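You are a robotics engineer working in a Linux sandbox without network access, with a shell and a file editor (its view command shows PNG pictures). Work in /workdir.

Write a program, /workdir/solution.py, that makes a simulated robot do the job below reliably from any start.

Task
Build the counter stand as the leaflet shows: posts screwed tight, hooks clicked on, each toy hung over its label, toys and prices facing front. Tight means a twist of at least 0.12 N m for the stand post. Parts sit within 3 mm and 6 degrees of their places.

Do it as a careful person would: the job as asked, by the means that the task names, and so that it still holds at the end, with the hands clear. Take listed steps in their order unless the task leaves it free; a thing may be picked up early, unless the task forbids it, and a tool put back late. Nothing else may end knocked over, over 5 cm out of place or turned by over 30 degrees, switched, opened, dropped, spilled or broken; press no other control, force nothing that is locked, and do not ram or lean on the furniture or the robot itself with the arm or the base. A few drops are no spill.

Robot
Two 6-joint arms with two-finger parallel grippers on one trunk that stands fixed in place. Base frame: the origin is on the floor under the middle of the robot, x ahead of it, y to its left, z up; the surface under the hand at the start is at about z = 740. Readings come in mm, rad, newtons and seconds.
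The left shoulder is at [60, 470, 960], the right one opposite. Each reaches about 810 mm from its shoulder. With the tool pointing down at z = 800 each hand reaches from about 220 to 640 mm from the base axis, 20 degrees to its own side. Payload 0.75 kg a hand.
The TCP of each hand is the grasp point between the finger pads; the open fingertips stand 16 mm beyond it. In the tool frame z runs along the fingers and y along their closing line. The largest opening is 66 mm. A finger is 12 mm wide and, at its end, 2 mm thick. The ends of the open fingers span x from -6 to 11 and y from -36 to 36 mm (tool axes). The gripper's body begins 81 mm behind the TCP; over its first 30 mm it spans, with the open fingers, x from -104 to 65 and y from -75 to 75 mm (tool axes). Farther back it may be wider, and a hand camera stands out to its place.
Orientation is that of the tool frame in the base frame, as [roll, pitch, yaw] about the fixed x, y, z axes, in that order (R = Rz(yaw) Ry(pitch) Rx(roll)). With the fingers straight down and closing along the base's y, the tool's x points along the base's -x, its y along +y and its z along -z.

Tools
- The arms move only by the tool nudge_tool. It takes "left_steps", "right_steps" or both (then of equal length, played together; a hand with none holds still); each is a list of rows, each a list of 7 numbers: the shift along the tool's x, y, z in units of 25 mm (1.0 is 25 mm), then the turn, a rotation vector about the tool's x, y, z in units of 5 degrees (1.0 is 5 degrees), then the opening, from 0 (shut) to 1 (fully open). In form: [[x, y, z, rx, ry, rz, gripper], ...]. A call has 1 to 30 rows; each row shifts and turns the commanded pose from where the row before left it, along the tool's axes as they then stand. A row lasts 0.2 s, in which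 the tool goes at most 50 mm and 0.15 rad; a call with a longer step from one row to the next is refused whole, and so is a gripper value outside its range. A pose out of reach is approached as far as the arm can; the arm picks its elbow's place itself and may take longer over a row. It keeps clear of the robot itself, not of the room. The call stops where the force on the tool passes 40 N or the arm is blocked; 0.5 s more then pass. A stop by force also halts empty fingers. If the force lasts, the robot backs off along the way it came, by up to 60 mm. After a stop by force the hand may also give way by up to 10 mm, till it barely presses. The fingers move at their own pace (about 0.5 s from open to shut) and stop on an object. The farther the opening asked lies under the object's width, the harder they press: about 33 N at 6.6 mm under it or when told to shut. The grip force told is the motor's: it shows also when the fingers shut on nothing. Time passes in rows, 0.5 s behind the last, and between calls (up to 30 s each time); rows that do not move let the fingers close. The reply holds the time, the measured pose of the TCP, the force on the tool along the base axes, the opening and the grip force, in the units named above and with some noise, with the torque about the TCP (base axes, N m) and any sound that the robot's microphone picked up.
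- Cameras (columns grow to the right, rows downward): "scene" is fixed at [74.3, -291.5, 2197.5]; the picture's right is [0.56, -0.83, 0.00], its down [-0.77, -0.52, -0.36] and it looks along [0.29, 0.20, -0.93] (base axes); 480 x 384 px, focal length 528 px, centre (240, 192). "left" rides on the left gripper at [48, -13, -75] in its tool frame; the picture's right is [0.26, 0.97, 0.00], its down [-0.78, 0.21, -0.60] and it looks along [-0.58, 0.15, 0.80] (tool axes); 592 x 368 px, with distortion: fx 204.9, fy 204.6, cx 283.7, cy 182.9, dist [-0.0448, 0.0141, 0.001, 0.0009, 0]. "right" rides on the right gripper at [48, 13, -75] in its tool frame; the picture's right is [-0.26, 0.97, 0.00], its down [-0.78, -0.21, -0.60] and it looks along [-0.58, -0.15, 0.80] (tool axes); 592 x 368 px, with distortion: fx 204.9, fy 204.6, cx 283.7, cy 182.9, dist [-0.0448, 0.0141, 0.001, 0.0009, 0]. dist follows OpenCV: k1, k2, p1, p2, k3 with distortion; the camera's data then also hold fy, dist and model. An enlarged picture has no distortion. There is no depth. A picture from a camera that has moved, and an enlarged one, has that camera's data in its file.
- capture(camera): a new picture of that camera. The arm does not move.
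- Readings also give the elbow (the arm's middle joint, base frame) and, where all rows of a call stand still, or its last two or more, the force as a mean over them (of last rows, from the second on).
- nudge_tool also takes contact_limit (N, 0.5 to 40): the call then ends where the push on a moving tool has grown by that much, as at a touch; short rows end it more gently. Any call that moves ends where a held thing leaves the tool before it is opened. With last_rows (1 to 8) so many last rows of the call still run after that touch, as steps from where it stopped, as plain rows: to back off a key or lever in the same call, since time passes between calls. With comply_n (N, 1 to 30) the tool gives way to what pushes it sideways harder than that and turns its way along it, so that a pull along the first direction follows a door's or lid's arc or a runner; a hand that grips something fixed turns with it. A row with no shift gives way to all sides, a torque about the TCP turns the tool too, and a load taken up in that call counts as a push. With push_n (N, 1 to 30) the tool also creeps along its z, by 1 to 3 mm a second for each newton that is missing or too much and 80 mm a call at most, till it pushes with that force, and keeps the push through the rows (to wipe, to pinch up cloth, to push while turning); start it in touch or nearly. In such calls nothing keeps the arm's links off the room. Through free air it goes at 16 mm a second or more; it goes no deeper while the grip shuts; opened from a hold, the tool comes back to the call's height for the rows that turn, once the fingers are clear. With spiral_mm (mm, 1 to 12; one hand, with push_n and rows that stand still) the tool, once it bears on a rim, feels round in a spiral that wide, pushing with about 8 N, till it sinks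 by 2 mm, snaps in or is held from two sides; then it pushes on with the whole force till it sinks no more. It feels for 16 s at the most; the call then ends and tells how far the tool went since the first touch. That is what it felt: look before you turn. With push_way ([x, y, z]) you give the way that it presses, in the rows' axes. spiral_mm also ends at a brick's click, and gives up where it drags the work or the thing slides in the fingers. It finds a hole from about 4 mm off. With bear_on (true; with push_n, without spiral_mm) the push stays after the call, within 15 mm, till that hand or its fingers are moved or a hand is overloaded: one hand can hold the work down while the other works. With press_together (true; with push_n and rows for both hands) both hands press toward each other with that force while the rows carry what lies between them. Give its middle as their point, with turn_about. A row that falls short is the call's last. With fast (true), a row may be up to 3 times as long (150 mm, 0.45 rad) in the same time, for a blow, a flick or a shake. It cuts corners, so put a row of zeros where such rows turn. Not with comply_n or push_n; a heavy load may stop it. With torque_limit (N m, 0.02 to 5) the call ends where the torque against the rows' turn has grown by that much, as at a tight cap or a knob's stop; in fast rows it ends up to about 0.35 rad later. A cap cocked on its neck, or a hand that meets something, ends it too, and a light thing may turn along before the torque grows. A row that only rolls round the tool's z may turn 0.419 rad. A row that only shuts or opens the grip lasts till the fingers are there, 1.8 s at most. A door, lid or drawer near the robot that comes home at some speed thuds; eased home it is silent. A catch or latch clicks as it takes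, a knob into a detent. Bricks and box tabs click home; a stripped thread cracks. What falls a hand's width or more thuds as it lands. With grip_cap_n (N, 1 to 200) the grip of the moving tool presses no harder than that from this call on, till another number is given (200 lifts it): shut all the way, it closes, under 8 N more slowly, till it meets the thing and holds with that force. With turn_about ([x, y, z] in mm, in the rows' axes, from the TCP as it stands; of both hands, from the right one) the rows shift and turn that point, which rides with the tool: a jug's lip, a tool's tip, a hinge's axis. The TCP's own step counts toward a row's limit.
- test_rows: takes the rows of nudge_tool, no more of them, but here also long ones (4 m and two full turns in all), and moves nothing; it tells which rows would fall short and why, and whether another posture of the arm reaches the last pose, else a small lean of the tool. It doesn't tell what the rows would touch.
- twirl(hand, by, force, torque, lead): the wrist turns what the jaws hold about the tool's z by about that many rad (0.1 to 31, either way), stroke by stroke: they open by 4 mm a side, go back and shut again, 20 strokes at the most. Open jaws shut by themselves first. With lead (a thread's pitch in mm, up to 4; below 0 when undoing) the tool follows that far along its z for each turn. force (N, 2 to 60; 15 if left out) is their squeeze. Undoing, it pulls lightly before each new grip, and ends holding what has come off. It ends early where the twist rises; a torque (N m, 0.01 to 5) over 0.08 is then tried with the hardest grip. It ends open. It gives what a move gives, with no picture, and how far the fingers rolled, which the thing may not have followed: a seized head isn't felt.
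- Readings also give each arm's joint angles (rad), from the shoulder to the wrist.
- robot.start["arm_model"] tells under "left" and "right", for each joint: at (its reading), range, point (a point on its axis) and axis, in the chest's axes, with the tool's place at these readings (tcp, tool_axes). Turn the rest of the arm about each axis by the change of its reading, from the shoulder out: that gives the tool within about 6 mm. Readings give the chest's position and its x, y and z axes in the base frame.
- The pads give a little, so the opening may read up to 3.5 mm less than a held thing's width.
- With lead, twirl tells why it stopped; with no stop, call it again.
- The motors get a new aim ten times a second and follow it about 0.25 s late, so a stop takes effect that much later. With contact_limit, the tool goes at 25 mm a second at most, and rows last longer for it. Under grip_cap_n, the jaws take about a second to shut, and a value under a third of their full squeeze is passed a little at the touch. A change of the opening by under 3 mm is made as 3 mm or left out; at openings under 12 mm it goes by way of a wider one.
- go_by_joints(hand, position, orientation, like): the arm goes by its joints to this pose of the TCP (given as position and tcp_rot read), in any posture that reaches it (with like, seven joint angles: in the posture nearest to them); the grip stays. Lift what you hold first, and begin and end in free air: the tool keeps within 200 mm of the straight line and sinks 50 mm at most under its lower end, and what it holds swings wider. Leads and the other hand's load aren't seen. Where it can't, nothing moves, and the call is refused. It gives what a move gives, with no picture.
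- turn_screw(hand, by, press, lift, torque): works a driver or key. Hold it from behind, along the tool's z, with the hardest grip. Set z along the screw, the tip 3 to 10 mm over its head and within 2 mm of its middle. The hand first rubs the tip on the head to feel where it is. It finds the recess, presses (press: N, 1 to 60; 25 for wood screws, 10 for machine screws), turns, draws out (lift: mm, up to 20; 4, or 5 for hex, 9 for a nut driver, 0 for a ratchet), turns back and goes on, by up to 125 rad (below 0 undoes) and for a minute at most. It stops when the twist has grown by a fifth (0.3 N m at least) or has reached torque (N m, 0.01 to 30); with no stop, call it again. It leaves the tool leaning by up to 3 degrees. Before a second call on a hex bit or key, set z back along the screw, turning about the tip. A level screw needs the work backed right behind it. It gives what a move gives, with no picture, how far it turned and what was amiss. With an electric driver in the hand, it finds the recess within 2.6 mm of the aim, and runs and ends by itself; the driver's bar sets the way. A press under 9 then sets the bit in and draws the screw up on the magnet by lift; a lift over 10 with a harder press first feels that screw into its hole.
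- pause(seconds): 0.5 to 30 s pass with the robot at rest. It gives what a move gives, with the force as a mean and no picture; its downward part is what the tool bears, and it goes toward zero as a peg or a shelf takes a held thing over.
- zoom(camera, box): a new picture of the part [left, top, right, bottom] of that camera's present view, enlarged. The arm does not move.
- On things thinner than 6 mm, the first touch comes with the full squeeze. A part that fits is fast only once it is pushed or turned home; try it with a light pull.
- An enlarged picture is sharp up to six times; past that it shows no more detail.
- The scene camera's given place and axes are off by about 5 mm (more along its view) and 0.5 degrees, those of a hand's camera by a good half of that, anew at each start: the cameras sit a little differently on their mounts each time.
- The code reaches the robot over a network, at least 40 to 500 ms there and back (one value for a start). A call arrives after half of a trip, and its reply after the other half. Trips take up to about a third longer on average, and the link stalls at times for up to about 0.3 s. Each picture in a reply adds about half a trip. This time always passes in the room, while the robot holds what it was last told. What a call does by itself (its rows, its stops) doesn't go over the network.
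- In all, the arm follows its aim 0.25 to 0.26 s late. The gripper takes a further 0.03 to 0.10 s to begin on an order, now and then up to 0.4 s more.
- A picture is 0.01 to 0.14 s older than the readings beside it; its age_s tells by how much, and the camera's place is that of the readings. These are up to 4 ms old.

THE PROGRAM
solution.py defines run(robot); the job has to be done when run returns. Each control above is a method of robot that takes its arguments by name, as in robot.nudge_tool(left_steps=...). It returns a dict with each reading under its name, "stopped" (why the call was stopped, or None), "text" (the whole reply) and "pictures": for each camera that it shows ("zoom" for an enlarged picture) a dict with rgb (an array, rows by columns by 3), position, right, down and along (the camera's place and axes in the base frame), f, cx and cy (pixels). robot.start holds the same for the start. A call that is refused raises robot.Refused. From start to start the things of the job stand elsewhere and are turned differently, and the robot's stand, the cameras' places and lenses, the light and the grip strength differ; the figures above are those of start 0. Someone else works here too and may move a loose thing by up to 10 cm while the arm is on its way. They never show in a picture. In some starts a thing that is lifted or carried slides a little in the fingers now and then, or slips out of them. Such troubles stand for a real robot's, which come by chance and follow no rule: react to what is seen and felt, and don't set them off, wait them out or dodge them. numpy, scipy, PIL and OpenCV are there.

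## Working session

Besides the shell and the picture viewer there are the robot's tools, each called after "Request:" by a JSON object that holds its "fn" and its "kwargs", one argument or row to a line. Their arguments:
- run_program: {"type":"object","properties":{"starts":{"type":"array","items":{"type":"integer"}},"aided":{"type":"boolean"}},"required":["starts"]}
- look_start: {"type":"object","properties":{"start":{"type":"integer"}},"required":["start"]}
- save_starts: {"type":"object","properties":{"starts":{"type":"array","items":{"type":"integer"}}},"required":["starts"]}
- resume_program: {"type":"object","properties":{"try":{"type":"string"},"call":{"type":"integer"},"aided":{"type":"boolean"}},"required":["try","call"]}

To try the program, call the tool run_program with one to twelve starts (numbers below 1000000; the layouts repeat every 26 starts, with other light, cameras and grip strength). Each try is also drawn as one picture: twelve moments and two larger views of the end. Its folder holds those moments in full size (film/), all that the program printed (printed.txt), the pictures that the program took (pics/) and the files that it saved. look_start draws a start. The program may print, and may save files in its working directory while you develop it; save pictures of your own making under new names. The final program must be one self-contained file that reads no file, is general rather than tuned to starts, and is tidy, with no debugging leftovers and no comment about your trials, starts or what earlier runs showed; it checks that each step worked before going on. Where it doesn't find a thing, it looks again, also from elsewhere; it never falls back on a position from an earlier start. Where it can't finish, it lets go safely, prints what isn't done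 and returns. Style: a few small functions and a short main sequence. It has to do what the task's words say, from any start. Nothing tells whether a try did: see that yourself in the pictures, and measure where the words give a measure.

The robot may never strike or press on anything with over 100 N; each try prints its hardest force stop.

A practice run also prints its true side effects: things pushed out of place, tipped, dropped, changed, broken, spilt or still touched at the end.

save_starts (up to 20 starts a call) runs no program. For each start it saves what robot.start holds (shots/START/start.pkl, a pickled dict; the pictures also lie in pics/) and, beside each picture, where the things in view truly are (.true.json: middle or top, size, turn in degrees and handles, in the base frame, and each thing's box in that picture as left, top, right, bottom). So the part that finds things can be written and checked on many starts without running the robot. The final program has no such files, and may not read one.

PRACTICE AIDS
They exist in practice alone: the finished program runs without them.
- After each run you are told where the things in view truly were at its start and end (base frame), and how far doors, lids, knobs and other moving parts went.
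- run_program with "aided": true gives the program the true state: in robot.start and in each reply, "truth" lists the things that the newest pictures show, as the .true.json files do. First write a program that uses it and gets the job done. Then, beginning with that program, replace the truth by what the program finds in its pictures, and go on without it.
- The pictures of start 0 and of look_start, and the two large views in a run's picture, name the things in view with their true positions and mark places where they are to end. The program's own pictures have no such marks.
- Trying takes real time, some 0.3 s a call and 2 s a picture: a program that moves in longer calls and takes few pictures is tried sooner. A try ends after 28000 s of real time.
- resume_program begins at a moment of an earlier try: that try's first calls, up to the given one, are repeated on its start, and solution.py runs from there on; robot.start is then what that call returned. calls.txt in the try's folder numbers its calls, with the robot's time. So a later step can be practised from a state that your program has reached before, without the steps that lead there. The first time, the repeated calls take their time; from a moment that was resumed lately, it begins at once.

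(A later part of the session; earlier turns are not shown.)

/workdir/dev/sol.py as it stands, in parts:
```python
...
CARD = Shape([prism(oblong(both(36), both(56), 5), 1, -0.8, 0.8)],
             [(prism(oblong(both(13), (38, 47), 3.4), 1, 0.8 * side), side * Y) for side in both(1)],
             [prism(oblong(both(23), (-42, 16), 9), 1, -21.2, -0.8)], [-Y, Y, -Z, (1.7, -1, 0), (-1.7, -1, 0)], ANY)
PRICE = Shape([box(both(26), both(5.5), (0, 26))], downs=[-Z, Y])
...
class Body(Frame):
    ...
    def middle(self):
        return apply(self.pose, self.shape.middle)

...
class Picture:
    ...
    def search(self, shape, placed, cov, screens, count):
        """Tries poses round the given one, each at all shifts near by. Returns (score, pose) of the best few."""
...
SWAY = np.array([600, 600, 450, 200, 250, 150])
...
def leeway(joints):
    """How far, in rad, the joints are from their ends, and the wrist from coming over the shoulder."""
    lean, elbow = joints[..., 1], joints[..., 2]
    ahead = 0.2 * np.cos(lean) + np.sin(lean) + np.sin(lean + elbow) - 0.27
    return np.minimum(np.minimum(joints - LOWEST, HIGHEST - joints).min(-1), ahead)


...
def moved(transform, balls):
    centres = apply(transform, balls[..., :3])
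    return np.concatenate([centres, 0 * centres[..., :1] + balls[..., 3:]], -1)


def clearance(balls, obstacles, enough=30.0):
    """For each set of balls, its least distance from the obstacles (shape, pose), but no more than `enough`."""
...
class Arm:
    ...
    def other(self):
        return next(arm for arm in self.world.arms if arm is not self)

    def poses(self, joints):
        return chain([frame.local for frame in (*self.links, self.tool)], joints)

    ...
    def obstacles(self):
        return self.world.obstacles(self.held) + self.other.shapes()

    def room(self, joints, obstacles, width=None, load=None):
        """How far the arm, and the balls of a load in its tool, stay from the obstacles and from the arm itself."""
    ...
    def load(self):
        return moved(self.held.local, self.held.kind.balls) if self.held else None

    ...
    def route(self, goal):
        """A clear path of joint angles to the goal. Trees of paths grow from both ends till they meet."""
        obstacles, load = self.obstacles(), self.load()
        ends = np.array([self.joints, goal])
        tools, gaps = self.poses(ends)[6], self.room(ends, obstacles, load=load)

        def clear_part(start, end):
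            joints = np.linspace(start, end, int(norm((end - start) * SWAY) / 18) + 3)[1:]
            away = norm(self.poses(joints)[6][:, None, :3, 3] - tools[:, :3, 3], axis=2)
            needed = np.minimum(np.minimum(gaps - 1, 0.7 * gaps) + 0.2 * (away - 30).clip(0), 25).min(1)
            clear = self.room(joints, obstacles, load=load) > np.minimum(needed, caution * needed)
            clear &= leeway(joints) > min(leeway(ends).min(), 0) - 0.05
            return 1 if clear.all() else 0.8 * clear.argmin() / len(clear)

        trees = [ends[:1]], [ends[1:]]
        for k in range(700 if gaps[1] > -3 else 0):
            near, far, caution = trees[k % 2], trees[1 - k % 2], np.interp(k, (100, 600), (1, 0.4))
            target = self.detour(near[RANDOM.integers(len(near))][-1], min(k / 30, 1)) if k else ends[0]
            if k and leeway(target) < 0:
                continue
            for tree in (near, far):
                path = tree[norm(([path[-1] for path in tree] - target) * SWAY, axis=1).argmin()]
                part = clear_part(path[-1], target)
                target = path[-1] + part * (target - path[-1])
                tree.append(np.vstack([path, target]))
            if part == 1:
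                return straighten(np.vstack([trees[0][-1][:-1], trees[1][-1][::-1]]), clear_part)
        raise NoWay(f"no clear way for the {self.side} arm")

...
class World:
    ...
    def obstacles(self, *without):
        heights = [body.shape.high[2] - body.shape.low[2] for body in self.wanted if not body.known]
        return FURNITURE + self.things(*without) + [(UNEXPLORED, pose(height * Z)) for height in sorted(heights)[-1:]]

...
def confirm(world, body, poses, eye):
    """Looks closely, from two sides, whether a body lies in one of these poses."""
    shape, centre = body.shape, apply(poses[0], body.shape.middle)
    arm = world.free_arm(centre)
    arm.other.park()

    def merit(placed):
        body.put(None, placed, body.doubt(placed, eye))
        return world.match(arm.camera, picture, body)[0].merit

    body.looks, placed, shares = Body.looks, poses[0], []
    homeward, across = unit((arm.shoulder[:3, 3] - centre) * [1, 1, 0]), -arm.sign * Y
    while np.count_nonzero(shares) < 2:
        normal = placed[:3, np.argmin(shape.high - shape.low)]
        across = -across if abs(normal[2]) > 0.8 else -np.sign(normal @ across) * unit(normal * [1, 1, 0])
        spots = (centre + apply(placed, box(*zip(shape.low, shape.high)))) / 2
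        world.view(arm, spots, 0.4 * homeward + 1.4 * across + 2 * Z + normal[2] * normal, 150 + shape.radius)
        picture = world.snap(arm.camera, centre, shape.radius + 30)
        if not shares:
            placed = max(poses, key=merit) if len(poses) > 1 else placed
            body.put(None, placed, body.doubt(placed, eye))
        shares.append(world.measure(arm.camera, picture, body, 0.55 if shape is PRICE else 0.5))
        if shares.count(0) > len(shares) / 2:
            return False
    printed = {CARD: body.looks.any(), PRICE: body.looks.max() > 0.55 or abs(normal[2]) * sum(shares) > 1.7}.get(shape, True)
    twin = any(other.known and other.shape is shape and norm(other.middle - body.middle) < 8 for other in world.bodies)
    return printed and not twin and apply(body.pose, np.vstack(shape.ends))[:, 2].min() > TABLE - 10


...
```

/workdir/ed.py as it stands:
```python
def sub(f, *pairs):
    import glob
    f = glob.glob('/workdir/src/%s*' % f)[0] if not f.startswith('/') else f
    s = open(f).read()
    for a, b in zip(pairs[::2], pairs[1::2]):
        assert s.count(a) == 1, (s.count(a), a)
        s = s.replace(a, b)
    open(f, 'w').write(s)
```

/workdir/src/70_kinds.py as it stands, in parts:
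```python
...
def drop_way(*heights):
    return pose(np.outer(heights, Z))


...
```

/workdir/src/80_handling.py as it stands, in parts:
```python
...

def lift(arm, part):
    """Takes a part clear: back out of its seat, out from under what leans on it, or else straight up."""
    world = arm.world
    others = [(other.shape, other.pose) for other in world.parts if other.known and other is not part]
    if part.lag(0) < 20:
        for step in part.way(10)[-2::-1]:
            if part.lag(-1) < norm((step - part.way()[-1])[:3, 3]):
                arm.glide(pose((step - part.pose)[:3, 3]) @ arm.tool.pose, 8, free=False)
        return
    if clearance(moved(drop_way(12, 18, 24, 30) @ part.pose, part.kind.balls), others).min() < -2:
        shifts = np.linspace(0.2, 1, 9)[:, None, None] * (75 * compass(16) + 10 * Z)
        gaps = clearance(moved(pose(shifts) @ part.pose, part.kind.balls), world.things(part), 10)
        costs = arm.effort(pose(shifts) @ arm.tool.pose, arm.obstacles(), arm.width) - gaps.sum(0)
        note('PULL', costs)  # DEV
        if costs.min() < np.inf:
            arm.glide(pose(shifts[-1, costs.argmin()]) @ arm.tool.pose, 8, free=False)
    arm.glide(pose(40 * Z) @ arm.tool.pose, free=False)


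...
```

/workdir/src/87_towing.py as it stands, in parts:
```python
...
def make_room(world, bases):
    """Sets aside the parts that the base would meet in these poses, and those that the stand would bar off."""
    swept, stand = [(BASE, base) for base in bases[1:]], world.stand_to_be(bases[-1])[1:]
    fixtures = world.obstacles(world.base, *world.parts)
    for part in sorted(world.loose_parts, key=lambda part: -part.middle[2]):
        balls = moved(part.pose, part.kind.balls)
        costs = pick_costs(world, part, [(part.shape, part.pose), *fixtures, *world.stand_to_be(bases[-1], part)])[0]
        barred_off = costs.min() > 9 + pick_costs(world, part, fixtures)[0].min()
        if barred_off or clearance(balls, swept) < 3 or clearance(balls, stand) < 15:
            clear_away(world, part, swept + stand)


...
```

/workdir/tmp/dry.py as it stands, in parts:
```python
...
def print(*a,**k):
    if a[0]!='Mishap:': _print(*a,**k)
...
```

View /workdir/tmp/m2.png

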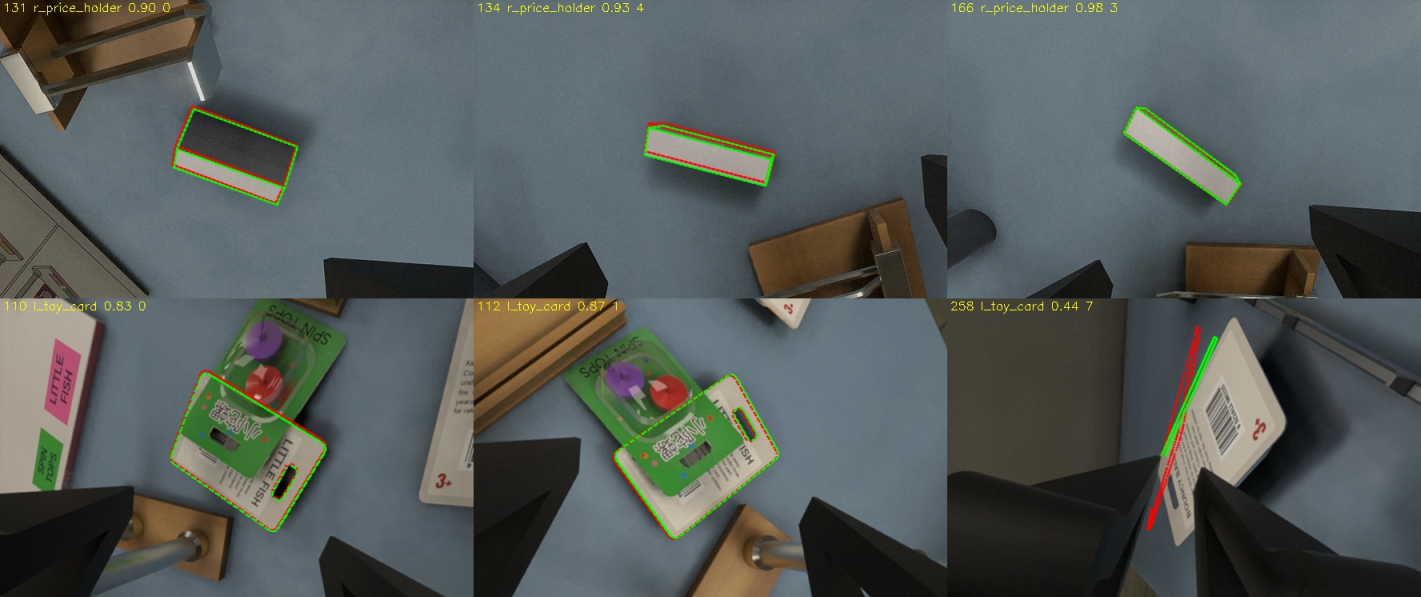

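```bash
cd /workdir; python - <<'E'
import re,glob
for f in sorted(glob.glob('runs/03[5-9]*/log.txt')+glob.glob('runs/040*/log.txt')):
    sh=[];pr=[]
    for l in open(f):
        if 'CAND' in l: sh=[];pr=[]
        m=re.search(r'fit \w_price_holder ok share (\S+)',l)
        if m: sh.append(float(m[1]))
        m=re.search(r'PRINT price holder \d \[(\S+)\]',l)
        if m: pr.append(m[1])
        if 'CONFIRM price holder False' in l and len(sh)==2: print(f[5:17],sh,pr,l.split('False')[1].strip())
E
./lg 040_start45 'INSTALL|MISHAP|PICK|ASIDE|DOWN|CONFIRM|PULL|HANDOVER|GRIP' 150 1476 1900 | head -60
```

```text
037_start13/ [0.94, 0.67] [] [ 292.09 -491.99  735.78]
037_start16/ [0.84, 0.85] [] [ 325.07 -374.62  723.96]
037_start21/ [0.93, 0.71] [] [ 636.75 -216.99  745.84]
037_start21/ [0.73, 0.71] ['0.35', '0.35'] [ 573.02 -400.34  777.77]
037_start23/ [0.9, 0.87] [] [ 442.46 -191.88  714.72]
037_start24/ [0.77, 0.63] ['0.35', '0.35'] [ 564.3  -210.88  751.49]
037_start9/l [0.82, 0.86] [] [ 426.5  -306.12  701.97]
037_start9/l [0.74, 0.66] ['0.4'] [287.   283.74 757.29]
037_start9/l [0.73, 0.67] [] [546.69 384.63 754.03]
037_start9/l [0.76, 0.86] [] [ 425.02 -306.48  701.42]
039_start54/ [0.68, 0.73] ['0.35', '0.35'] [ 558.67 -411.22  751.85]
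039_start56/ [0.72, 0.97] ['0.73'] [227.21  20.45 754.05]
039_start61/ [0.95, 0.93] ['0.35'] [ 480.15 -444.18  752.62]
040_start39/ [0.95, 0.97] ['0.35'] [ 295.56 -494.92  752.74]
040_start43/ [0.93, 0.99] ['0.35', '0.73'] [361.71  38.96 753.4 ]
040_start43/ [0.93, 0.98] ['0.35'] [361.68  39.61 753.04]
040_start43/ [1.0, 0.56] [] [360.97 491.34 753.5 ]
040_start43/ [0.65, 0.66] ['0.35', '0.35'] [ 632.21 -313.9   745.71]
040_start48/ [0.9, 0.93] ['0.35'] [ 568.05 -123.14  752.43]
040_start48/ [0.94, 0.98] ['0.35'] [ 567.98 -123.33  752.84]
1477 INSTALL hook 6 0
1477 PICK hook 1 3 0 213 15.2 70 [0 9.98 -4.28] [0 -0.87 -0.5]
1487 GRIP hook 24.0 24.2 23.2
1488 HANDOVER hook 8.2 [19 19 27 27 27 27 28 27 28 28 28 28.] [-6.72 -33.5 18.52] [0.71 0 -0.71]
1500 DOWN hook 318 -12.7 45 [437 -488 773.] [-0.01 0.22 0.97]
1509 MISHAP the hook does not show in the fingers [65.8, 38.2]
1511 INSTALL hook 6 1
1511 PICK hook 1 0 0 213 10.1 232 [0 9.98 -4.28] [0 -0.87 -0.5]
1516 MISHAP the hook is not where it was [65.8, 38.2]
1518 INSTALL hook 6 2
1538 CONFIRM hook True [468.92 -495.94 761.06]
1538 PICK hook 1 0 0 184 11.6 262 [13.56 0 4.07] [-0.77 0 -0.64]
1546 GRIP hook 10.6 10.1 22.9
1547 HANDOVER hook 8.2 [19 20 22 24 29 28 29 29 29 29 29 28.] [-7.16 -56.04 18.96] [0.66 -0.34 -0.66]
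1560 GRIP hook 3.0 2.6 23.5
1600 INSTALL toy card 8 0
1600 PICK toy card 0 0 0 102 7.4 79 [35.12 0 33.18] [-0.97 0 0.26]
1610 MISHAP the toy card is not where it was [14.9, 66.0]
1613 INSTALL toy card 8 1
1634 CONFIRM toy card True [736.55 416.42 752.09]
1634 PICK toy card 0 4 0 85 9.8 25 [35.12 0 45.82] [-0.97 0 -0.26]
1647 GRIP toy card 1.6 1.0 22.7
1647 MISHAP the left arm cannot follow a straight line here [1.0, 66.0]
1650 INSTALL toy card 8 2
1650 HANDOVER toy card 5.6 [17 17 18 17 18 19 18 20 20 21 21 21.] [-35.11 0 48.22] [0.87 0 -0.5]
1662 GRIP toy card 1.6 0.5 23.8
1705 INSTALL toy card 7 0
1705 PICK toy card 0 4 0 18 13.7 88 [-34.5 0 50.5] [1 0 -0.]
1722 GRIP toy card 1.6 0.5 22.7
1723 HANDOVER toy card 11.0 [23 23 23 23 23 23 23 23 23 22 23 22.] [34.49 0 28.46] [-0.71 0 0.71]
1736 GRIP toy card 1.6 0.5 22.3
1738 HANDOVER toy card 7.0 [18 18 19 26 26 26 26 26 26 26 26 27.] [-24.82 0 56.12] [0.26 0 -0.97]
1755 GRIP toy card 1.6 0.5 23.0
1787 INSTALL toy card 10 0
1787 PICK toy card 0 0 0 0 inf 0 [-17.51 0 50.54] [-0.71 0 -0.71]
1787 MISHAP no hand gets at the toy card [14.6, 66.0]
1791 INSTALL toy card 10 1
1791 PICK toy card 0 0 0 0 inf 0 [-17.51 0 50.54] [-0.71 0 -0.71]
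1791 MISHAP no hand gets at the toy card [14.6, 66.0]
1792 INSTALL toy card 9 0
1792 PICK toy card 0 0 0 0 inf 0 [-17.51 0 50.54] [-0.71 0 -0.71]
1792 MISHAP no hand gets at the toy card [14.6, 66.0]
1793 INSTALL toy card 9 1
1793 PICK toy card 0 0 0 0 inf 0 [-17.51 0 50.54] [-0.71 0 -0.71]
1793 MISHAP no hand gets at the toy card [14.6, 66.0]
1794 INSTALL toy card 10 2
1794 PICK toy card 0 0 0 0 inf 0 [-17.51 0 50.54] [-0.71 0 -0.71]
1794 MISHAP no hand gets at the toy card [14.6, 66.0]
1795 ASIDE toy card [276.84 474.29 754.98]
1795 PICK toy card 0 5 0 35 3.2 71 [-33.3 0 26.42] [0.97 0 0.26]
1808 GRIP toy card 1.6 0.7 22.9
1809 DOWN toy card 225 -9.4 45 [543 507 771.] [-0.44 0.88 -0.16]
1815 INSTALL toy card 10 3
1815 PICK toy card 0 0 0 0 inf 0 [-17.51 0 50.54] [-0.71 0 -0.71]
1815 MISHAP no hand gets at the toy card [14.2, 66.0]
1818 INSTALL toy card 9 2
1818 PICK toy card 0 0 0 0 inf 0 [-17.51 0 50.54] [-0.71 0 -0.71]
1818 MISHAP no hand gets at the toy card [14.2, 66.0]
1819 ASIDE header [589.3 600.78 771.44]
1819 PICK header 0 0 0 26 1.2 77 [-2.43 0 51.55] [-0.34 0 -0.94]
```

```bash
cd /workdir && python - <<'E'
from ed import sub
sub('65','''    printed = {CARD: body.looks.any(), PRICE: body.looks.max() > 0.55 or abs(normal[2]) * sum(shares) > 1.7}.get(shape, True)
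''','''    printed = body.looks.max() > {CARD: 0, PRICE: 0.55 if sum(shares) < 1.65 else 0}.get(shape, -1)
''')
sub('50','''        obstacles, load = self.obstacles(), self.load()
        ends = np.array([self.joints, goal])
        tools, gaps = self.poses(ends)[6], self.room(ends, obstacles, load=load)

        def clear_part(start, end):
            joints = np.linspace(start, end, int(norm((end - start) * SWAY) / 18) + 3)[1:]
            away = norm(self.poses(joints)[6][:, None, :3, 3] - tools[:, :3, 3], axis=2)
            needed = np.minimum(np.minimum(gaps - 1, 0.7 * gaps) + 0.2 * (away - 30).clip(0), 25).min(1)
            clear = self.room(joints, obstacles, load=load) > np.minimum(needed, caution * needed)
            clear &= leeway(joints) > min(leeway(ends).min(), 0) - 0.05
            return 1 if clear.all() else 0.8 * clear.argmin() / len(clear)

        trees = [ends[:1]], [ends[1:]]
        for k in range(700 if gaps[1] > -3 else 0):
''','''        ends, load, groups = np.array([self.joints, goal]), self.load(), {}
        for obstacle in self.obstacles():
            groups.setdefault(self.room(ends, [obstacle], load=load).min() < 0, []).append(obstacle)
        tools, end_gaps = self.poses(ends)[6], np.array([self.room(ends, group, load=load) for group in groups.values()])

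        def clear_part(start, end):
            joints = np.linspace(start, end, int(norm((end - start) * SWAY) / 18) + 3)[1:]
            away = norm(self.poses(joints)[6][:, None, :3, 3] - tools[:, :3, 3], axis=2)
            clear = leeway(joints) > min(leeway(ends).min(), 0) - 0.05
            for group, gaps in zip(groups.values(), end_gaps):
                needed = np.minimum(np.minimum(gaps - 1, 0.7 * gaps) + 0.2 * (away - 30).clip(0), 25).min(1)
                clear &= self.room(joints, group, load=load) > np.minimum(needed, caution * needed)
            return 1 if clear.all() else 0.8 * clear.argmin() / len(clear)

        trees = [ends[:1]], [ends[1:]]
        for k in range(700 if end_gaps[:, 1].min() > -3 else 0):
''')
sub('80','''def lift(arm, part):
    """Takes a part clear: back out of its seat, out from under what leans on it, or else straight up."""
    world = arm.world
    others = [(other.shape, other.pose) for other in world.parts if other.known and other is not part]
''','''def is_buried(world, part):
    others = [(other.shape, other.pose) for other in world.parts if other.known and other is not part]
    return clearance(moved(drop_way(12, 18, 24, 30) @ part.pose, part.kind.balls), others).min() < -2


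def lift(arm, part):
    """Takes a part clear: back out of its seat, out from under what leans on it, or else straight up."""
    world = arm.world
''','''    if clearance(moved(drop_way(12, 18, 24, 30) @ part.pose, part.kind.balls), others).min() < -2:
        shifts''','''    if is_buried(world, part):
        shifts''')
sub('87','key=lambda part: -part.middle[2]):','key=lambda part: (is_buried(world, part), -part.middle[2])):')
E
for s in 52 57 58 62 41; do echo == $s; ./lg 040_start$s 'MISHAP|BADBODY|leant' 150; done; ./lg 040_start58 'INSTALL toy|MISHAP|STEP|SITS|GRIP toy|SEAT|DOWN|PICK toy|CONFIRM toy|FAIL' 130 700 1400
```

```text
== 52
144 BADBODY price ticket holder [416.0, -282.0, 753.0] price holder [-1 0 -1.] tilt 0 9 dyaw 1
1372 MISHAP the left arm cannot follow a straight line here [2.5, 65.5]
1447 MISHAP the hook does not sit in its seat [66.0, 66.0]
1545 MISHAP the toy card is not where it was [24.0, 65.8]
1748 MISHAP the toy card is not where it was [26.8, 14.2]
== 57
164 BADBODY display hook [587.0, -162.0, 750.0] hook [-2 0 -3.] tilt 90 1 dyaw 18
1028 MISHAP the toy card does not show in the fingers [14.0, 65.9]
1548 MISHAP the price holder does not sit in its seat [65.9, 65.9]
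== 58
988 MISHAP the toy card jams [0.2, 65.8]
1008 MISHAP the toy card does not show in the fingers [14.2, 65.8]
1197 MISHAP the toy card jams [0.0, 65.9]
1235 MISHAP the toy card does not sit in its seat [65.9, 65.9]
1246 MISHAP the toy card is not where it was [14.9, 65.9]
== 62
477 MISHAP the post jams [65.9, 18.9]
== 41
324 MISHAP the post does not show in the fingers [30.2, 66.1]
828 MISHAP the toy card does not sit in its seat [65.8, 66.1]
836 MISHAP the toy card is not where it was [15.1, 66.1]
701 STEP 1 ([[0.8, -0.1, 16.2]], [9.9, -1.1, 0.4]) [-3.3 2.3 1.2]
704 STEP 1 ([[0.2, 0.1, 11.5]], [10.3, 3.5, 0.8]) [-4.2 1.5 2]
708 fit r_hook FAIL 0.15 sur 10.9 inno [1.4 -0.4 -1.9 0.2 -0.1 0.1] at [528 178 946.7]
709 fit s_hook FAIL 0.32 sur 0.6 inno [0.3 0 0 0 0.2 -0.2] at [528.1 178 946.7]
714 fit r_hook FAIL 0.22 sur 14.9 inno [-0.4 -1.4 -2.8 0 0 0.2] at [528.6 180.4 945.2]
715 fit l_hook FAIL 0.21 sur 1.1 inno [0.3 -0.4 -0.5 0 0 0] at [529.2 181 945.5]
716 fit s_hook FAIL 0.29 sur 0.7 inno [0 0.3 0.1 0.1 0.4 0] at [529.2 180.5 945.4]
720 STEP 1 ([[0.4, 0.1, 1.9]], [-1.7, 1.6, -1.5]) [-0.5 0 2]
724 SITS hook ([[0.2, 0.2, 1.7]], [1.1, 2.3, -0.5])
758 SEAT 1.8
778 STEP 1 ([[-0.2, 1.5, 2.4]], [0.8, -2.9, -0.5]) [-2.2 -3.4 0]
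782 SITS hook ([[0.8, 0.1, 1.7]], [1.3, -2.1, 0.2])
814 SEAT 0.8
834 STEP 1 ([[-0.4, 0.2, 3.8]], [1.1, -0.7, 0.1]) [-2.5 -1.4 -0.2]
838 SITS hook ([[0.6, 0.5, 1.5]], [1.6, -1.7, 0.3])
860 SEAT 2.1
876 STEP 1 ([[1.2, -0.1, 2.2]], [-0.1, -2.9, -0.5]) [0.7 0.5 0.2]
880 SITS hook ([[1.3, 0.3, 1.7]], [1.7, -2.8, 0.4])
896 INSTALL toy card 7 0
896 PICK toy card 0 4 0 14 3.6 129 [-31.61 0 54.28] [0.87 0 -0.5]
911 GRIP toy card 1.6 2.7 22.8
912 SEAT 0.3
917 fit r_toy_card FAIL 0.16 sur 0.2 inno [1.6 0.2 -1.2 0.5 -1.6 -0.5] at [459.1 184.4 860.8]
920 fit r_toy_card FAIL 0.15 sur 0.3 inno [-1.8 0.1 0.7 0 1.2 0] at [454.1 190.7 852.7]
920 fit r_hook FAIL 0.42 sur 1.0 inno [0.4 0.1 0.9 -1.4 -0.1 0.8] at [527.8 179.6 918.7]
924 fit r_toy_card FAIL 0.08 sur 0.1 inno [-0.2 -0.2 0.1 0 -0.1 0] at [477.9 181.5 862.6]
924 fit r_hook FAIL 0.34 sur 0.8 inno [0.5 0.4 -0.2 0.3 0 0.1] at [527.8 180.2 919.4]
926 fit s_toy_card FAIL 0.33 sur 1.8 inno [-0.2 -0.9 -0.3 0.1 0 -0.1] at [478.5 181.9 864.2]
930 fit r_toy_card FAIL 0.11 sur 0.4 inno [-2.5 -0.2 0.7 0 0.8 -0.1] at [484.5 180.3 862.1]
930 fit r_hook FAIL 0.37 sur 0.4 inno [0.5 -0.1 -0.1 0.2 0 0] at [527.8 180.2 919.2]
931 fit l_toy_card FAIL 0.37 sur 0.3 inno [-2.4 0.4 -0.5 0 0.9 0.3] at [485.1 180.8 862.5]
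931 STEP 1 ([[-0.2, -39.0, 8.2]], [-0.2, 0.2, -0.2]) [-2.7 0 0.6]
933 fit r_toy_card FAIL 0.11 sur 0.2 inno [1.6 -0.4 0.5 0.2 -0.7 -0.8] at [489.5 177.7 853.7]
933 fit r_hook FAIL 0.41 sur 0.6 inno [0.7 0.8 0 -0.1 0 0] at [528.2 180.1 919.2]
934 fit l_toy_card FAIL 0.26 sur 0.4 inno [1.5 -0.9 -0.1 -0.8 -1.3 -0.6] at [490.4 177.9 853.7]
934 STEP 2 ([[2.9, -33.9, -0.5]], [-0.5, 0.3, -2.1]) [-8.1 3.3 0.4]
936 fit r_toy_card FAIL 0.13 sur 0.6 inno [1.4 -0.6 1.5 0.5 0.8 -1] at [490.3 177.1 852.4]
936 fit r_hook FAIL 0.43 sur 0.3 inno [0.4 0.5 0 -0.1 0 0.1] at [528.6 179.8 919.2]
937 fit l_toy_card FAIL 0.31 sur 0.3 inno [3.7 -1.3 1.8 -0.4 -1.9 -0.8] at [490.8 177.3 852.7]
937 STEP 2 ([[3.7, -33.8, -1.6]], [-0.1, 0.4, -2.1]) [-7.2 2.2 -2.5]
939 fit r_toy_card FAIL 0.15 sur 0.4 inno [0.9 -0.1 0.1 0.9 1.1 -0.9] at [490.6 177 851.8]
939 fit r_hook FAIL 0.43 sur 0.4 inno [0.4 0.5 0.2 0 0 0.2] at [528.8 179.8 919.3]
940 fit l_toy_card FAIL 0.39 sur 7.2 inno [-0.4 -7.5 2.8 -6.4 0.8 -0.5] at [490.9 177.2 851.9]
940 STEP 2 ([[3.3, -33.8, -2.3]], [-0.2, 0.6, -2.0]) [-6.8 0.4 -3.2]
945 fit r_toy_card FAIL 0.14 sur 0.2 inno [1.7 -0.1 -0.5 0.3 -1.3 -0.8] at [470.8 180.8 861.8]
945 fit r_hook FAIL 0.38 sur 1.1 inno [0.8 0.5 -0.1 0.1 0 0.1] at [528.1 180.1 919.3]
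949 fit r_toy_card FAIL 0.15 sur 0.1 inno [0 -0.2 0.4 -0.1 -0.6 -0.1] at [478.8 180.7 863.1]
949 fit r_hook FAIL 0.36 sur 0.2 inno [0.4 0.1 0 0 0 -0.1] at [528.1 179.9 919.3]
950 fit l_toy_card FAIL 0.36 sur 1.7 inno [5.6 -2.3 7.4 -1 -4 -0.1] at [479 181.2 863.4]
951 fit s_toy_card FAIL 0.50 sur 1.7 inno [-5.3 0.9 -6 0.8 4.3 -0.3] at [479 181.2 863.5]
954 fit r_toy_card FAIL 0.16 sur 0.7 inno [-2.3 -0.3 -0.7 -0.1 -1.2 -0.7] at [484.2 180.9 862.3]
954 fit r_hook FAIL 0.34 sur 0.4 inno [0.6 0.1 0.1 0.1 0 0] at [528.2 179.9 919.2]
955 fit l_toy_card FAIL 0.37 sur 3.5 inno [0.7 0.3 5 1.4 2.7 1.5] at [484.7 181.2 862.4]
955 STEP 1 ([[-0.5, -39.7, 8.3]], [0.0, 0.0, -0.3]) [-2.5 0.4 0.5]
957 fit r_toy_card FAIL 0.13 sur 0.2 inno [-0.6 0 1.4 0.3 -0.4 -0.5] at [488.9 177.4 854.1]
957 fit r_hook FAIL 0.40 sur 0.8 inno [0.5 1 0.2 -0.1 0 -0.1] at [528.5 180 919.2]
958 fit l_toy_card FAIL 0.34 sur 1.1 inno [1.3 0.3 1.8 -0.5 0.4 1.9] at [489.3 177.8 854.3]
958 STEP 2 ([[3.1, -35.1, -0.6]], [-0.4, 0.2, -2.2]) [-6.9 3.5 -0.4]
960 fit r_toy_card FAIL 0.13 sur 0.3 inno [-0.3 -1.1 -0.3 -0.9 -1.9 -0.3] at [489.6 177.3 853.3]
960 fit r_hook FAIL 0.41 sur 0.8 inno [0.4 1 0.2 -0.1 0 0] at [528.9 179.8 919.3]
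961 fit l_toy_card FAIL 0.34 sur 0.8 inno [1.4 0 3 -0.5 0.5 1.8] at [489.8 177.7 853.5]
961 STEP 2 ([[2.5, -35.5, -0.8]], [-0.2, 0.2, -2.0]) [-7.7 3.5 -1.5]
963 fit r_toy_card FAIL 0.13 sur 0.2 inno [-0.1 -1 -0.3 -0.5 -1.4 -0.8] at [490.7 177 853.5]
963 fit r_hook FAIL 0.39 sur 1.1 inno [-0.2 1 0.4 -0.2 0 0.1] at [529.6 179 919.3]
964 fit l_toy_card FAIL 0.36 sur 0.7 inno [2.6 -0.3 2.9 -1.1 -0.7 1.8] at [490.8 177.9 853.6]
964 STEP 2 ([[2.3, -35.5, -0.8]], [-0.3, 0.2, -1.8]) [-7.1 5.1 0.3]
969 fit r_toy_card FAIL 0.16 sur 0.0 inno [0 0.1 0.4 0 0.6 0.3] at [470 180.3 862.4]
969 fit r_hook FAIL 0.32 sur 0.4 inno [0.5 0.2 -0.2 0 0 0] at [528.6 179.9 919.3]
973 fit r_toy_card FAIL 0.18 sur 0.3 inno [-0.8 0.9 -0.2 0.9 -1.3 -0.3] at [478.1 180 861.9]
973 fit r_hook FAIL 0.19 sur 0.4 inno [0.1 0 -0.5 0 0 0.1] at [528.6 179.8 919.3]
974 fit l_toy_card FAIL 0.36 sur 2.9 inno [0.1 -0.2 -1.4 -1 5 2] at [478.9 180.4 862.2]
979 fit r_toy_card FAIL 0.12 sur 0.5 inno [-0.8 -0.6 1.2 -0.6 0.3 0.7] at [483.5 180.5 861.7]
979 fit r_hook FAIL 0.21 sur 1.0 inno [0.6 -0.5 -0.7 0 0 -0.1] at [528.6 179.7 919.2]
980 STEP 1 ([[-1.0, -39.7, -4.4]], [-1.5, 1.5, -2.0]) [-2.4 1.2 0.7]
982 fit r_toy_card FAIL 0.09 sur 0.3 inno [-0.8 -0.5 1.5 -0.4 0.1 0.5] at [483.1 181.6 848.3]
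982 fit r_hook FAIL 0.23 sur 1.5 inno [-0.7 0.6 1 0.1 0 0] at [528.8 179.9 919.2]
983 fit l_toy_card FAIL 0.30 sur 5.7 inno [-4 0.8 1.2 0.1 -3.7 -1] at [483.8 182.2 848.4]
983 STEP 1 ([[0.6, -39.5, -5.9]], [-1.5, 1.7, -2.2]) [-1.8 -0.4 -1.2]
985 fit r_toy_card FAIL 0.11 sur 0.2 inno [0.3 -0.9 0.7 -0.8 -0.2 0.6] at [483.7 182.8 847.9]
985 fit r_hook FAIL 0.21 sur 0.2 inno [-0.2 0.2 0.3 0.1 0 0.1] at [528.5 180.3 919.2]
986 fit l_toy_card FAIL 0.01 sur 2.0 inno [-6.5 -0.6 -7.5 -0.3 4.8 -0.5] at [484.2 182.9 848.3]
986 STEP 1 ([[0.2, -38.9, -6.0]], [-1.5, 1.9, -2.2]) [-0.4 1.5 -1.3]
988 MISHAP the toy card jams [0.2, 65.8]
991 INSTALL toy card 7 1
991 SEAT 0.4
994 fit r_toy_card FAIL 0.23 sur 1.1 inno [3.8 -0.9 -0.3 -0.7 -5 0.2] at [453.4 176.5 863.4]
995 fit l_toy_card FAIL 0.15 sur 0.2 inno [-1.2 0.4 -2.7 0.3 1.6 0.1] at [454 176.8 863.9]
997 fit r_toy_card FAIL 0.23 sur 1.4 inno [-3.7 3.3 1.1 2.7 4.7 -1.1] at [453.4 176.4 863.5]
998 fit l_toy_card FAIL 0.18 sur 0.2 inno [-0.2 -0.8 -2.4 -0.9 -0.4 0.1] at [454 176.7 863.9]
1000 fit r_toy_card FAIL 0.23 sur 0.3 inno [4.5 -0.6 1.4 0.2 -7 -2] at [457.2 181.5 863]
1001 fit l_toy_card FAIL 0.20 sur 0.2 inno [-0.6 1.8 -3.5 1.6 0.5 -1] at [457.8 181.9 863.4]
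1001 DOWN toy card 339 -10.4 45 [703 596 776.] [-0.29 0.92 0.25]
1008 MISHAP the toy card does not show in the fingers [14.2, 65.8]
1011 INSTALL toy card 8 0
1011 PICK toy card 0 5 0 51 14.5 3 [-34.95 0 -58.9] [0.71 0 0.71]
1024 GRIP toy card 1.6 5.1 23.0
1025 SEAT inf
1040 GRIP toy card 1.6 0.3 23.2
1042 SEAT inf
1061 GRIP toy card 1.6 0.6 22.5
1063 SEAT 0.8
1078 fit l_toy_card FAIL 0.49 sur 0.2 inno [-0.3 -0.1 -0.1 0.1 0.1 0] at [477.9 94.9 861.9]
1079 fit s_toy_card FAIL 0.48 sur 1.2 inno [0.7 0.1 0 0 -0.1 -0.1] at [478.2 95.1 861.9]
1082 STEP 1 ([[3.6, -37.0, 8.7]], [0.1, 0.1, 0.5]) [2.1 -0.3 0.1]
1085 fit l_hook FAIL
1085 STEP 2 ([[0.2, -24.1, 3.4]], [-0.0, 0.1, -0.1]) [-3.9 2.5 -1.6]
1088 fit l_hook FAIL
1088 STEP 3 ([[2.5, 1.1, 2.3]], [0.0, 0.1, -0.3]) [0 -0.4 -0.5]
1092 SITS toy card ([[2.9, 0.2, 0.1]], [1.3, 2.9, -0.5])
1092 INSTALL toy card 7 2
1092 PICK toy card 0 1 0 9 2.2 97 [-31.58 0 54.3] [0.26 0 -0.97]
1099 fit l_toy_card FAIL 0.26 sur 0.4 inno [-0.6 0.8 1.3 0 0.1 0.1] at [663.3 484.7 790.2]
1103 fit l_toy_card FAIL 0.26 sur 0.3 inno [0.4 -0.3 0.1 0 0 -0.1] at [663.6 485.3 789.1]
1108 GRIP toy card 1.6 0.0 18.0
1109 SEAT 0.3
1112 fit r_toy_card FAIL 0.22 sur 0.2 inno [2.8 0.4 -0.2 0.4 -2.5 -0.3] at [454.4 186.1 858.6]
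1115 fit r_toy_card FAIL 0.19 sur 0.3 inno [2.4 -0.4 -0.2 0 -1.3 0.1] at [455.3 186.8 859.6]
1116 fit s_toy_card FAIL 0.27 sur 0.6 inno [-0.2 -0.3 -1.6 -0.2 1.6 0.1] at [455.3 186.8 859.6]
1122 fit r_toy_card FAIL 0.15 sur 0.3 inno [0.7 -0.1 0.8 0 -2.8 0] at [478.8 181.1 861.9]
1124 fit s_toy_card FAIL 0.31 sur 3.9 inno [-0.4 1 3 0.3 1.8 -0.2] at [480.1 181 867.7]
1129 fit r_toy_card FAIL 0.14 sur 2.3 inno [1 0.6 2.1 0.7 5 -0.3] at [487.2 182.5 862.2]
1130 fit l_toy_card FAIL 0.33 sur 1.6 inno [4.2 0.5 4.9 -0.3 -4.8 0] at [487.4 183 862.2]
1130 STEP 1 ([[-2.7, -37.6, 8.4]], [-0.0, 0.3, 0.0]) [-0.4 -0.7 -0.7]
1132 fit r_toy_card FAIL 0.45 sur 13.1 inno [22.3 1.9 -1.5 0.7 1.4 2.7] at [501.5 181.7 857]
1133 fit l_toy_card FAIL 0.04 sur 0.0 inno [0.1 0 -0.1 -0.1 -0.2 -0.1] at [501.6 182.3 857]
1133 STEP 2 ([[-1.7, -23.8, 3.4]], [-0.1, 0.3, 0.1]) [0.1 0.1 -0.5]
1136 fit l_toy_card FAIL 0.02 sur 0.4 inno [-0.2 -0.5 0.2 0.1 -0.1 -0.1] at [532.7 161.7 848.1]
1136 STEP 3 ([[18.8, 4.2, -5.7]], [4.7, 0.6, 1.1]) [-3.7 2.1 -1.6]
1139 fit l_toy_card FAIL 0.06 sur 0.7 inno [0 -0.8 0.4 0.1 -0.1 -0.6] at [535.6 162.9 846.2]
1139 STEP 3 ([[17.4, 8.1, -7.7]], [3.8, 0.5, 1.8]) [4.6 -1.2 -0.8]
1142 fit l_toy_card FAIL 0.06 sur 0.7 inno [0 -0.9 0.4 0.1 -0.1 -0.6] at [535.4 162.6 846.2]
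1142 STEP 3 ([[17.9, 7.8, -7.7]], [3.6, 0.8, 1.6]) [3.5 -1.9 0.9]
1145 fit r_toy_card FAIL 0.09 sur 0.7 inno [0.4 0.2 -0.6 0 0 0.1] at [534.8 162.4 885.1]
1146 fit s_toy_card FAIL
1150 fit r_toy_card FAIL 0.19 sur 7.4 inno [-0.1 -0.5 -2.4 0 -0.2 0.4] at [478.8 181 861.4]
1151 fit l_toy_card FAIL 0.44 sur 7.4 inno [-0.9 0.2 -0.3 -1 -0.4 -0.9] at [479.2 181.6 861.4]
1152 fit s_toy_card FAIL 0.07 sur 2.7 inno [-0.3 1.8 -0.6 -0.4 0.1 0.6] at [479.5 182 861]
1156 fit r_toy_card FAIL 0.17 sur 0.3 inno [0.2 1 -1.1 0.5 0.5 0.5] at [485.5 181.1 861.9]
1157 fit l_toy_card FAIL 0.35 sur 4.6 inno [0 1.7 2.1 2.6 -1.1 -0.9] at [485.9 181.6 862]
1157 STEP 1 ([[-1.0, -38.6, 8.1]], [-0.2, 0.3, 0.3]) [0.3 0.7 0]
1159 fit r_toy_card FAIL 0.44 sur 20.6 inno [20 4.9 -2.8 2.4 1.8 2.9] at [501.5 180.1 857.4]
1160 fit l_toy_card FAIL 0.48 sur 4.8 inno [-1.3 -4.5 1.6 -3.6 -0.5 -0.1] at [501.8 180.6 857.4]
1160 STEP 2 ([[-0.4, -22.8, 3.5]], [-0.2, 0.2, 0.1]) [-0.3 0.6 -1.3]
1163 fit l_toy_card FAIL 0.04 sur 0.5 inno [-0.1 -0.7 0.3 0.2 0 -0.1] at [533.4 161.4 847.5]
1163 STEP 3 ([[19.0, 5.5, -6.4]], [4.4, 1.4, 1.9]) [-0.8 0.6 0.2]
1166 fit l_toy_card FAIL 0.02 sur 0.1 inno [-0.3 0.1 -0.1 0 -0.1 -0.1] at [536.1 161.9 846.3]
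1166 STEP 3 ([[18.5, 8.8, -7.6]], [3.7, 1.8, 2.8]) [4.8 -2.3 0.2]
1169 fit l_toy_card FAIL 0.03 sur 0.1 inno [0.2 0 0 0 0.1 0.1] at [534.8 159.9 846.8]
1169 STEP 3 ([[20.5, 7.2, -7.1]], [3.8, 1.8, 2.9]) [1.9 -0.6 0.4]
1173 fit r_toy_card FAIL 0.07 sur 1.2 inno [0.4 0.7 0.5 0 0.2 0.3] at [459.4 158.9 894.1]
1173 fit r_hook FAIL
1174 fit s_toy_card FAIL 0.20 sur 2.2 inno [-0.2 0 -0.3 -0.6 0 -0.1] at [459.4 158.9 894.1]
1178 fit r_toy_card FAIL 0.12 sur 0.2 inno [0.1 0.1 0.4 0 -0.1 -0.1] at [480.1 179.4 861.5]
1179 fit l_toy_card FAIL 0.36 sur 6.6 inno [-0.1 -0.3 -0.3 -1 -0.1 -0.4] at [480.2 180.1 861.1]
1179 fit l_hook FAIL
1180 fit s_toy_card FAIL 0.25 sur 6.7 inno [-0.6 3.2 -0.6 0.1 -0.1 0.2] at [480.2 180.1 861.1]
1183 fit r_toy_card FAIL 0.20 sur 0.8 inno [-2.9 1.8 -1.7 0.8 1.6 0.5] at [486.8 180.2 862.2]
1184 fit l_toy_card FAIL 0.43 sur 2.0 inno [-0.5 1.9 1 1.8 -0.3 0.1] at [487.3 180.7 862.5]
1184 fit l_hook FAIL
1184 STEP 1 ([[-0.4, -37.6, 8.8]], [0.1, 0.1, 0.1]) [-1.5 1.3 -1]
1186 fit r_toy_card FAIL 0.45 sur 26.0 inno [18.7 9.1 -4.7 3.9 2.4 3.7] at [499.8 179.3 858.5]
1187 fit l_toy_card FAIL 0.16 sur 1.2 inno [0.7 -1.2 3.8 -0.4 -1.9 0.4] at [500.1 180.5 858.4]
1187 fit l_hook FAIL
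1187 STEP 2 ([[-0.2, -24.9, 4.6]], [-0.0, 0.1, -0.2]) [-3.4 1.5 -0.9]
1190 fit l_toy_card FAIL 0.04 sur 0.1 inno [0.3 -0.4 0.3 0.1 0.1 0] at [531 159.9 848.8]
1190 STEP 3 ([[19.2, 2.7, -5.1]], [5.1, -0.5, -0.5]) [-0.7 1.4 -1.5]
1193 fit l_toy_card FAIL 0.01 sur 0.3 inno [-0.2 0.7 -0.3 -0.1 -0.1 0] at [533.8 161.8 847.2]
1193 STEP 3 ([[18.2, 5.9, -6.8]], [4.1, 0.5, -0.0]) [2.2 -0.7 0.6]
1196 fit l_toy_card FAIL 0.03 sur 0.0 inno [-0.1 0.3 -0.1 -0.1 0 0] at [534.5 163 846.7]
1196 STEP 3 ([[17.5, 6.7, -7.3]], [3.8, 0.9, 0.2]) [1.5 -0.5 -0.2]
1197 MISHAP the toy card jams [0.0, 65.9]
1201 INSTALL toy card 7 3
1201 SEAT 0.2
1205 fit r_toy_card FAIL 0.29 sur 3.7 inno [-1.4 -2.4 0.2 -1.2 -2.7 -0.2] at [453.5 174 862.1]
1208 fit r_toy_card FAIL 0.08 sur 0.0 inno [0 -0.1 -0.6 0 0.1 0] at [455.5 155.4 897]
1208 fit r_hook FAIL 0.50 sur 0.1 inno [-0.1 0 0 -0.1 -0.1 0] at [528.7 179.7 919.1]
1209 fit s_toy_card FAIL 0.05 sur 0.6 inno [0.4 0.4 -2.2 0.1 0 0] at [455.5 155.4 897]
1212 fit r_toy_card FAIL 0.13 sur 5.6 inno [-0.1 0.5 7.6 0 0.7 -0.1] at [478.4 179.3 862.3]
1213 fit l_toy_card FAIL
1213 fit l_hook FAIL
1214 fit s_toy_card FAIL 0.06 sur 3.8 inno [0.1 1.5 4.4 -0.1 -0.3 0.1] at [478.7 180.1 862.1]
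1216 fit r_toy_card FAIL 0.23 sur 0.7 inno [2.9 1.8 2 0.5 -1.8 0.5] at [486.6 179.6 862.6]
1217 fit l_toy_card FAIL
1217 fit l_hook FAIL
1217 STEP 1 ([[-0.2, -37.6, 9.0]], [0.1, 0.1, -0.1]) [-3.4 2.2 -1.1]
1219 fit r_toy_card FAIL 0.27 sur 1.2 inno [-1.7 0.4 2.4 -0.9 -1.7 1] at [499.3 178.2 857.6]
1220 fit l_toy_card FAIL
1220 fit l_hook FAIL
1220 STEP 2 ([[0.7, -24.8, 3.9]], [0.0, 0.2, -0.1]) [-3.5 1.5 -1.1]
1222 fit r_toy_card FAIL 0.46 sur 22.3 inno [20.2 10.3 -11.4 5.4 2.2 2.5] at [524.5 177.8 858.6]
1223 fit l_toy_card FAIL
1223 fit l_hook FAIL
1223 STEP 3 ([[0.9, 0.5, 4.4]], [0.1, 0.2, -0.2]) [-3.5 2.5 -1.8]
1226 fit l_hook FAIL
1226 fit l_toy_card FAIL 0.13 sur 0.3 inno [-0.5 -1.7 0 0.6 -0.2 0.3] at [524.2 179.3 854.3]
1227 SITS toy card ([[9.3, 6.5, -5.5]], [-3.0, 1.2, 1.1])
1231 SITS toy card ([[15.2, -1.4, -3.8]], [-2.9, 2.0, 5.1])
1233 fit l_toy_card FAIL 0.34 sur 3.2 inno [-2.3 1 -2.9 1.8 1.3 1.5] at [520.5 164.6 850.7]
1235 fit l_hook FAIL
1235 SITS toy card ([[13.0, -4.6, -5.3]], [-2.4, 1.0, 1.7])
1235 MISHAP the toy card does not sit in its seat [65.9, 65.9]
1237 INSTALL toy card 7 4
1237 PICK toy card 0 0 0 29 1.4 59 [-35.11 0 33.22] [0.87 0 -0.5]
1243 fit l_toy_card FAIL 0.44 sur 15.1 inno [0.7 8.7 0 -0.4 -0.2 -1.2] at [517.6 168 849.1]
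1244 fit s_toy_card FAIL 0.07 sur 0.1 inno [-0.1 0.5 0 -0.2 0 -0.1] at [517.6 168 849.1]
1245 fit l_toy_card FAIL 0.43 sur 15.2 inno [0.7 8.7 0 -0.5 -0.3 -1.3] at [517.6 168 849.1]
1246 fit r_toy_card FAIL
1246 MISHAP the toy card is not where it was [14.9, 65.9]
1249 INSTALL toy card 7 5
1270 CONFIRM toy card True [679.18 501.32 753.38]
1270 PICK toy card 0 4 0 10 3.3 52 [-27.22 0 56.11] [0.5 0 -0.87]
1284 GRIP toy card 1.6 4.3 23.3
1285 SEAT 0.3
1304 STEP 1 ([[-1.2, -36.3, 8.3]], [0.0, 0.1, 0.1]) [0.6 -0.7 0.3]
1307 STEP 2 ([[-2.6, -22.3, 3.4]], [0.1, 0.5, 0.3]) [-2.1 0.6 -1.6]
1310 fit l_hook FAIL
1310 STEP 3 ([[-2.4, 2.6, 3.3]], [-0.1, -0.1, 0.4]) [-1.7 1 0.4]
1314 SITS toy card ([[-1.5, 1.4, 0.7]], [1.9, -2.1, -0.2])
1314 INSTALL toy card 10 0
1314 PICK toy card 0 3 0 53 10.2 57 [-32.22 0 -59.84] [0.5 0 0.87]
1327 GRIP toy card 1.6 3.2 23.0
1328 SEAT inf
1342 GRIP toy card 1.6 0.3 22.8
1344 SEAT 1.7
1364 STEP 1 ([[-1.2, -38.5, 7.5]], [-0.3, 0.1, 0.3]) [1.8 2.2 1.1]
1367 STEP 2 ([[-2.3, -23.2, 5.1]], [0.2, 0.1, 0.2]) [0.3 0.7 -0.5]
1370 fit r_hook FAIL
1370 STEP 3 ([[-1.0, -1.2, 1.9]], [0.1, -0.3, -0.1]) [0.8 1.6 0.2]
1374 SITS toy card ([[-0.2, -1.5, 0.0]], [0.5, 0.1, -0.1])
1374 INSTALL toy card 9 0
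1374 PICK toy card 0 3 0 7 7.0 52 [-29.5 0 55.5] [0 0 -1.]
1389 GRIP toy card 1.6 3.0 23.1
1390 SEAT inf
```

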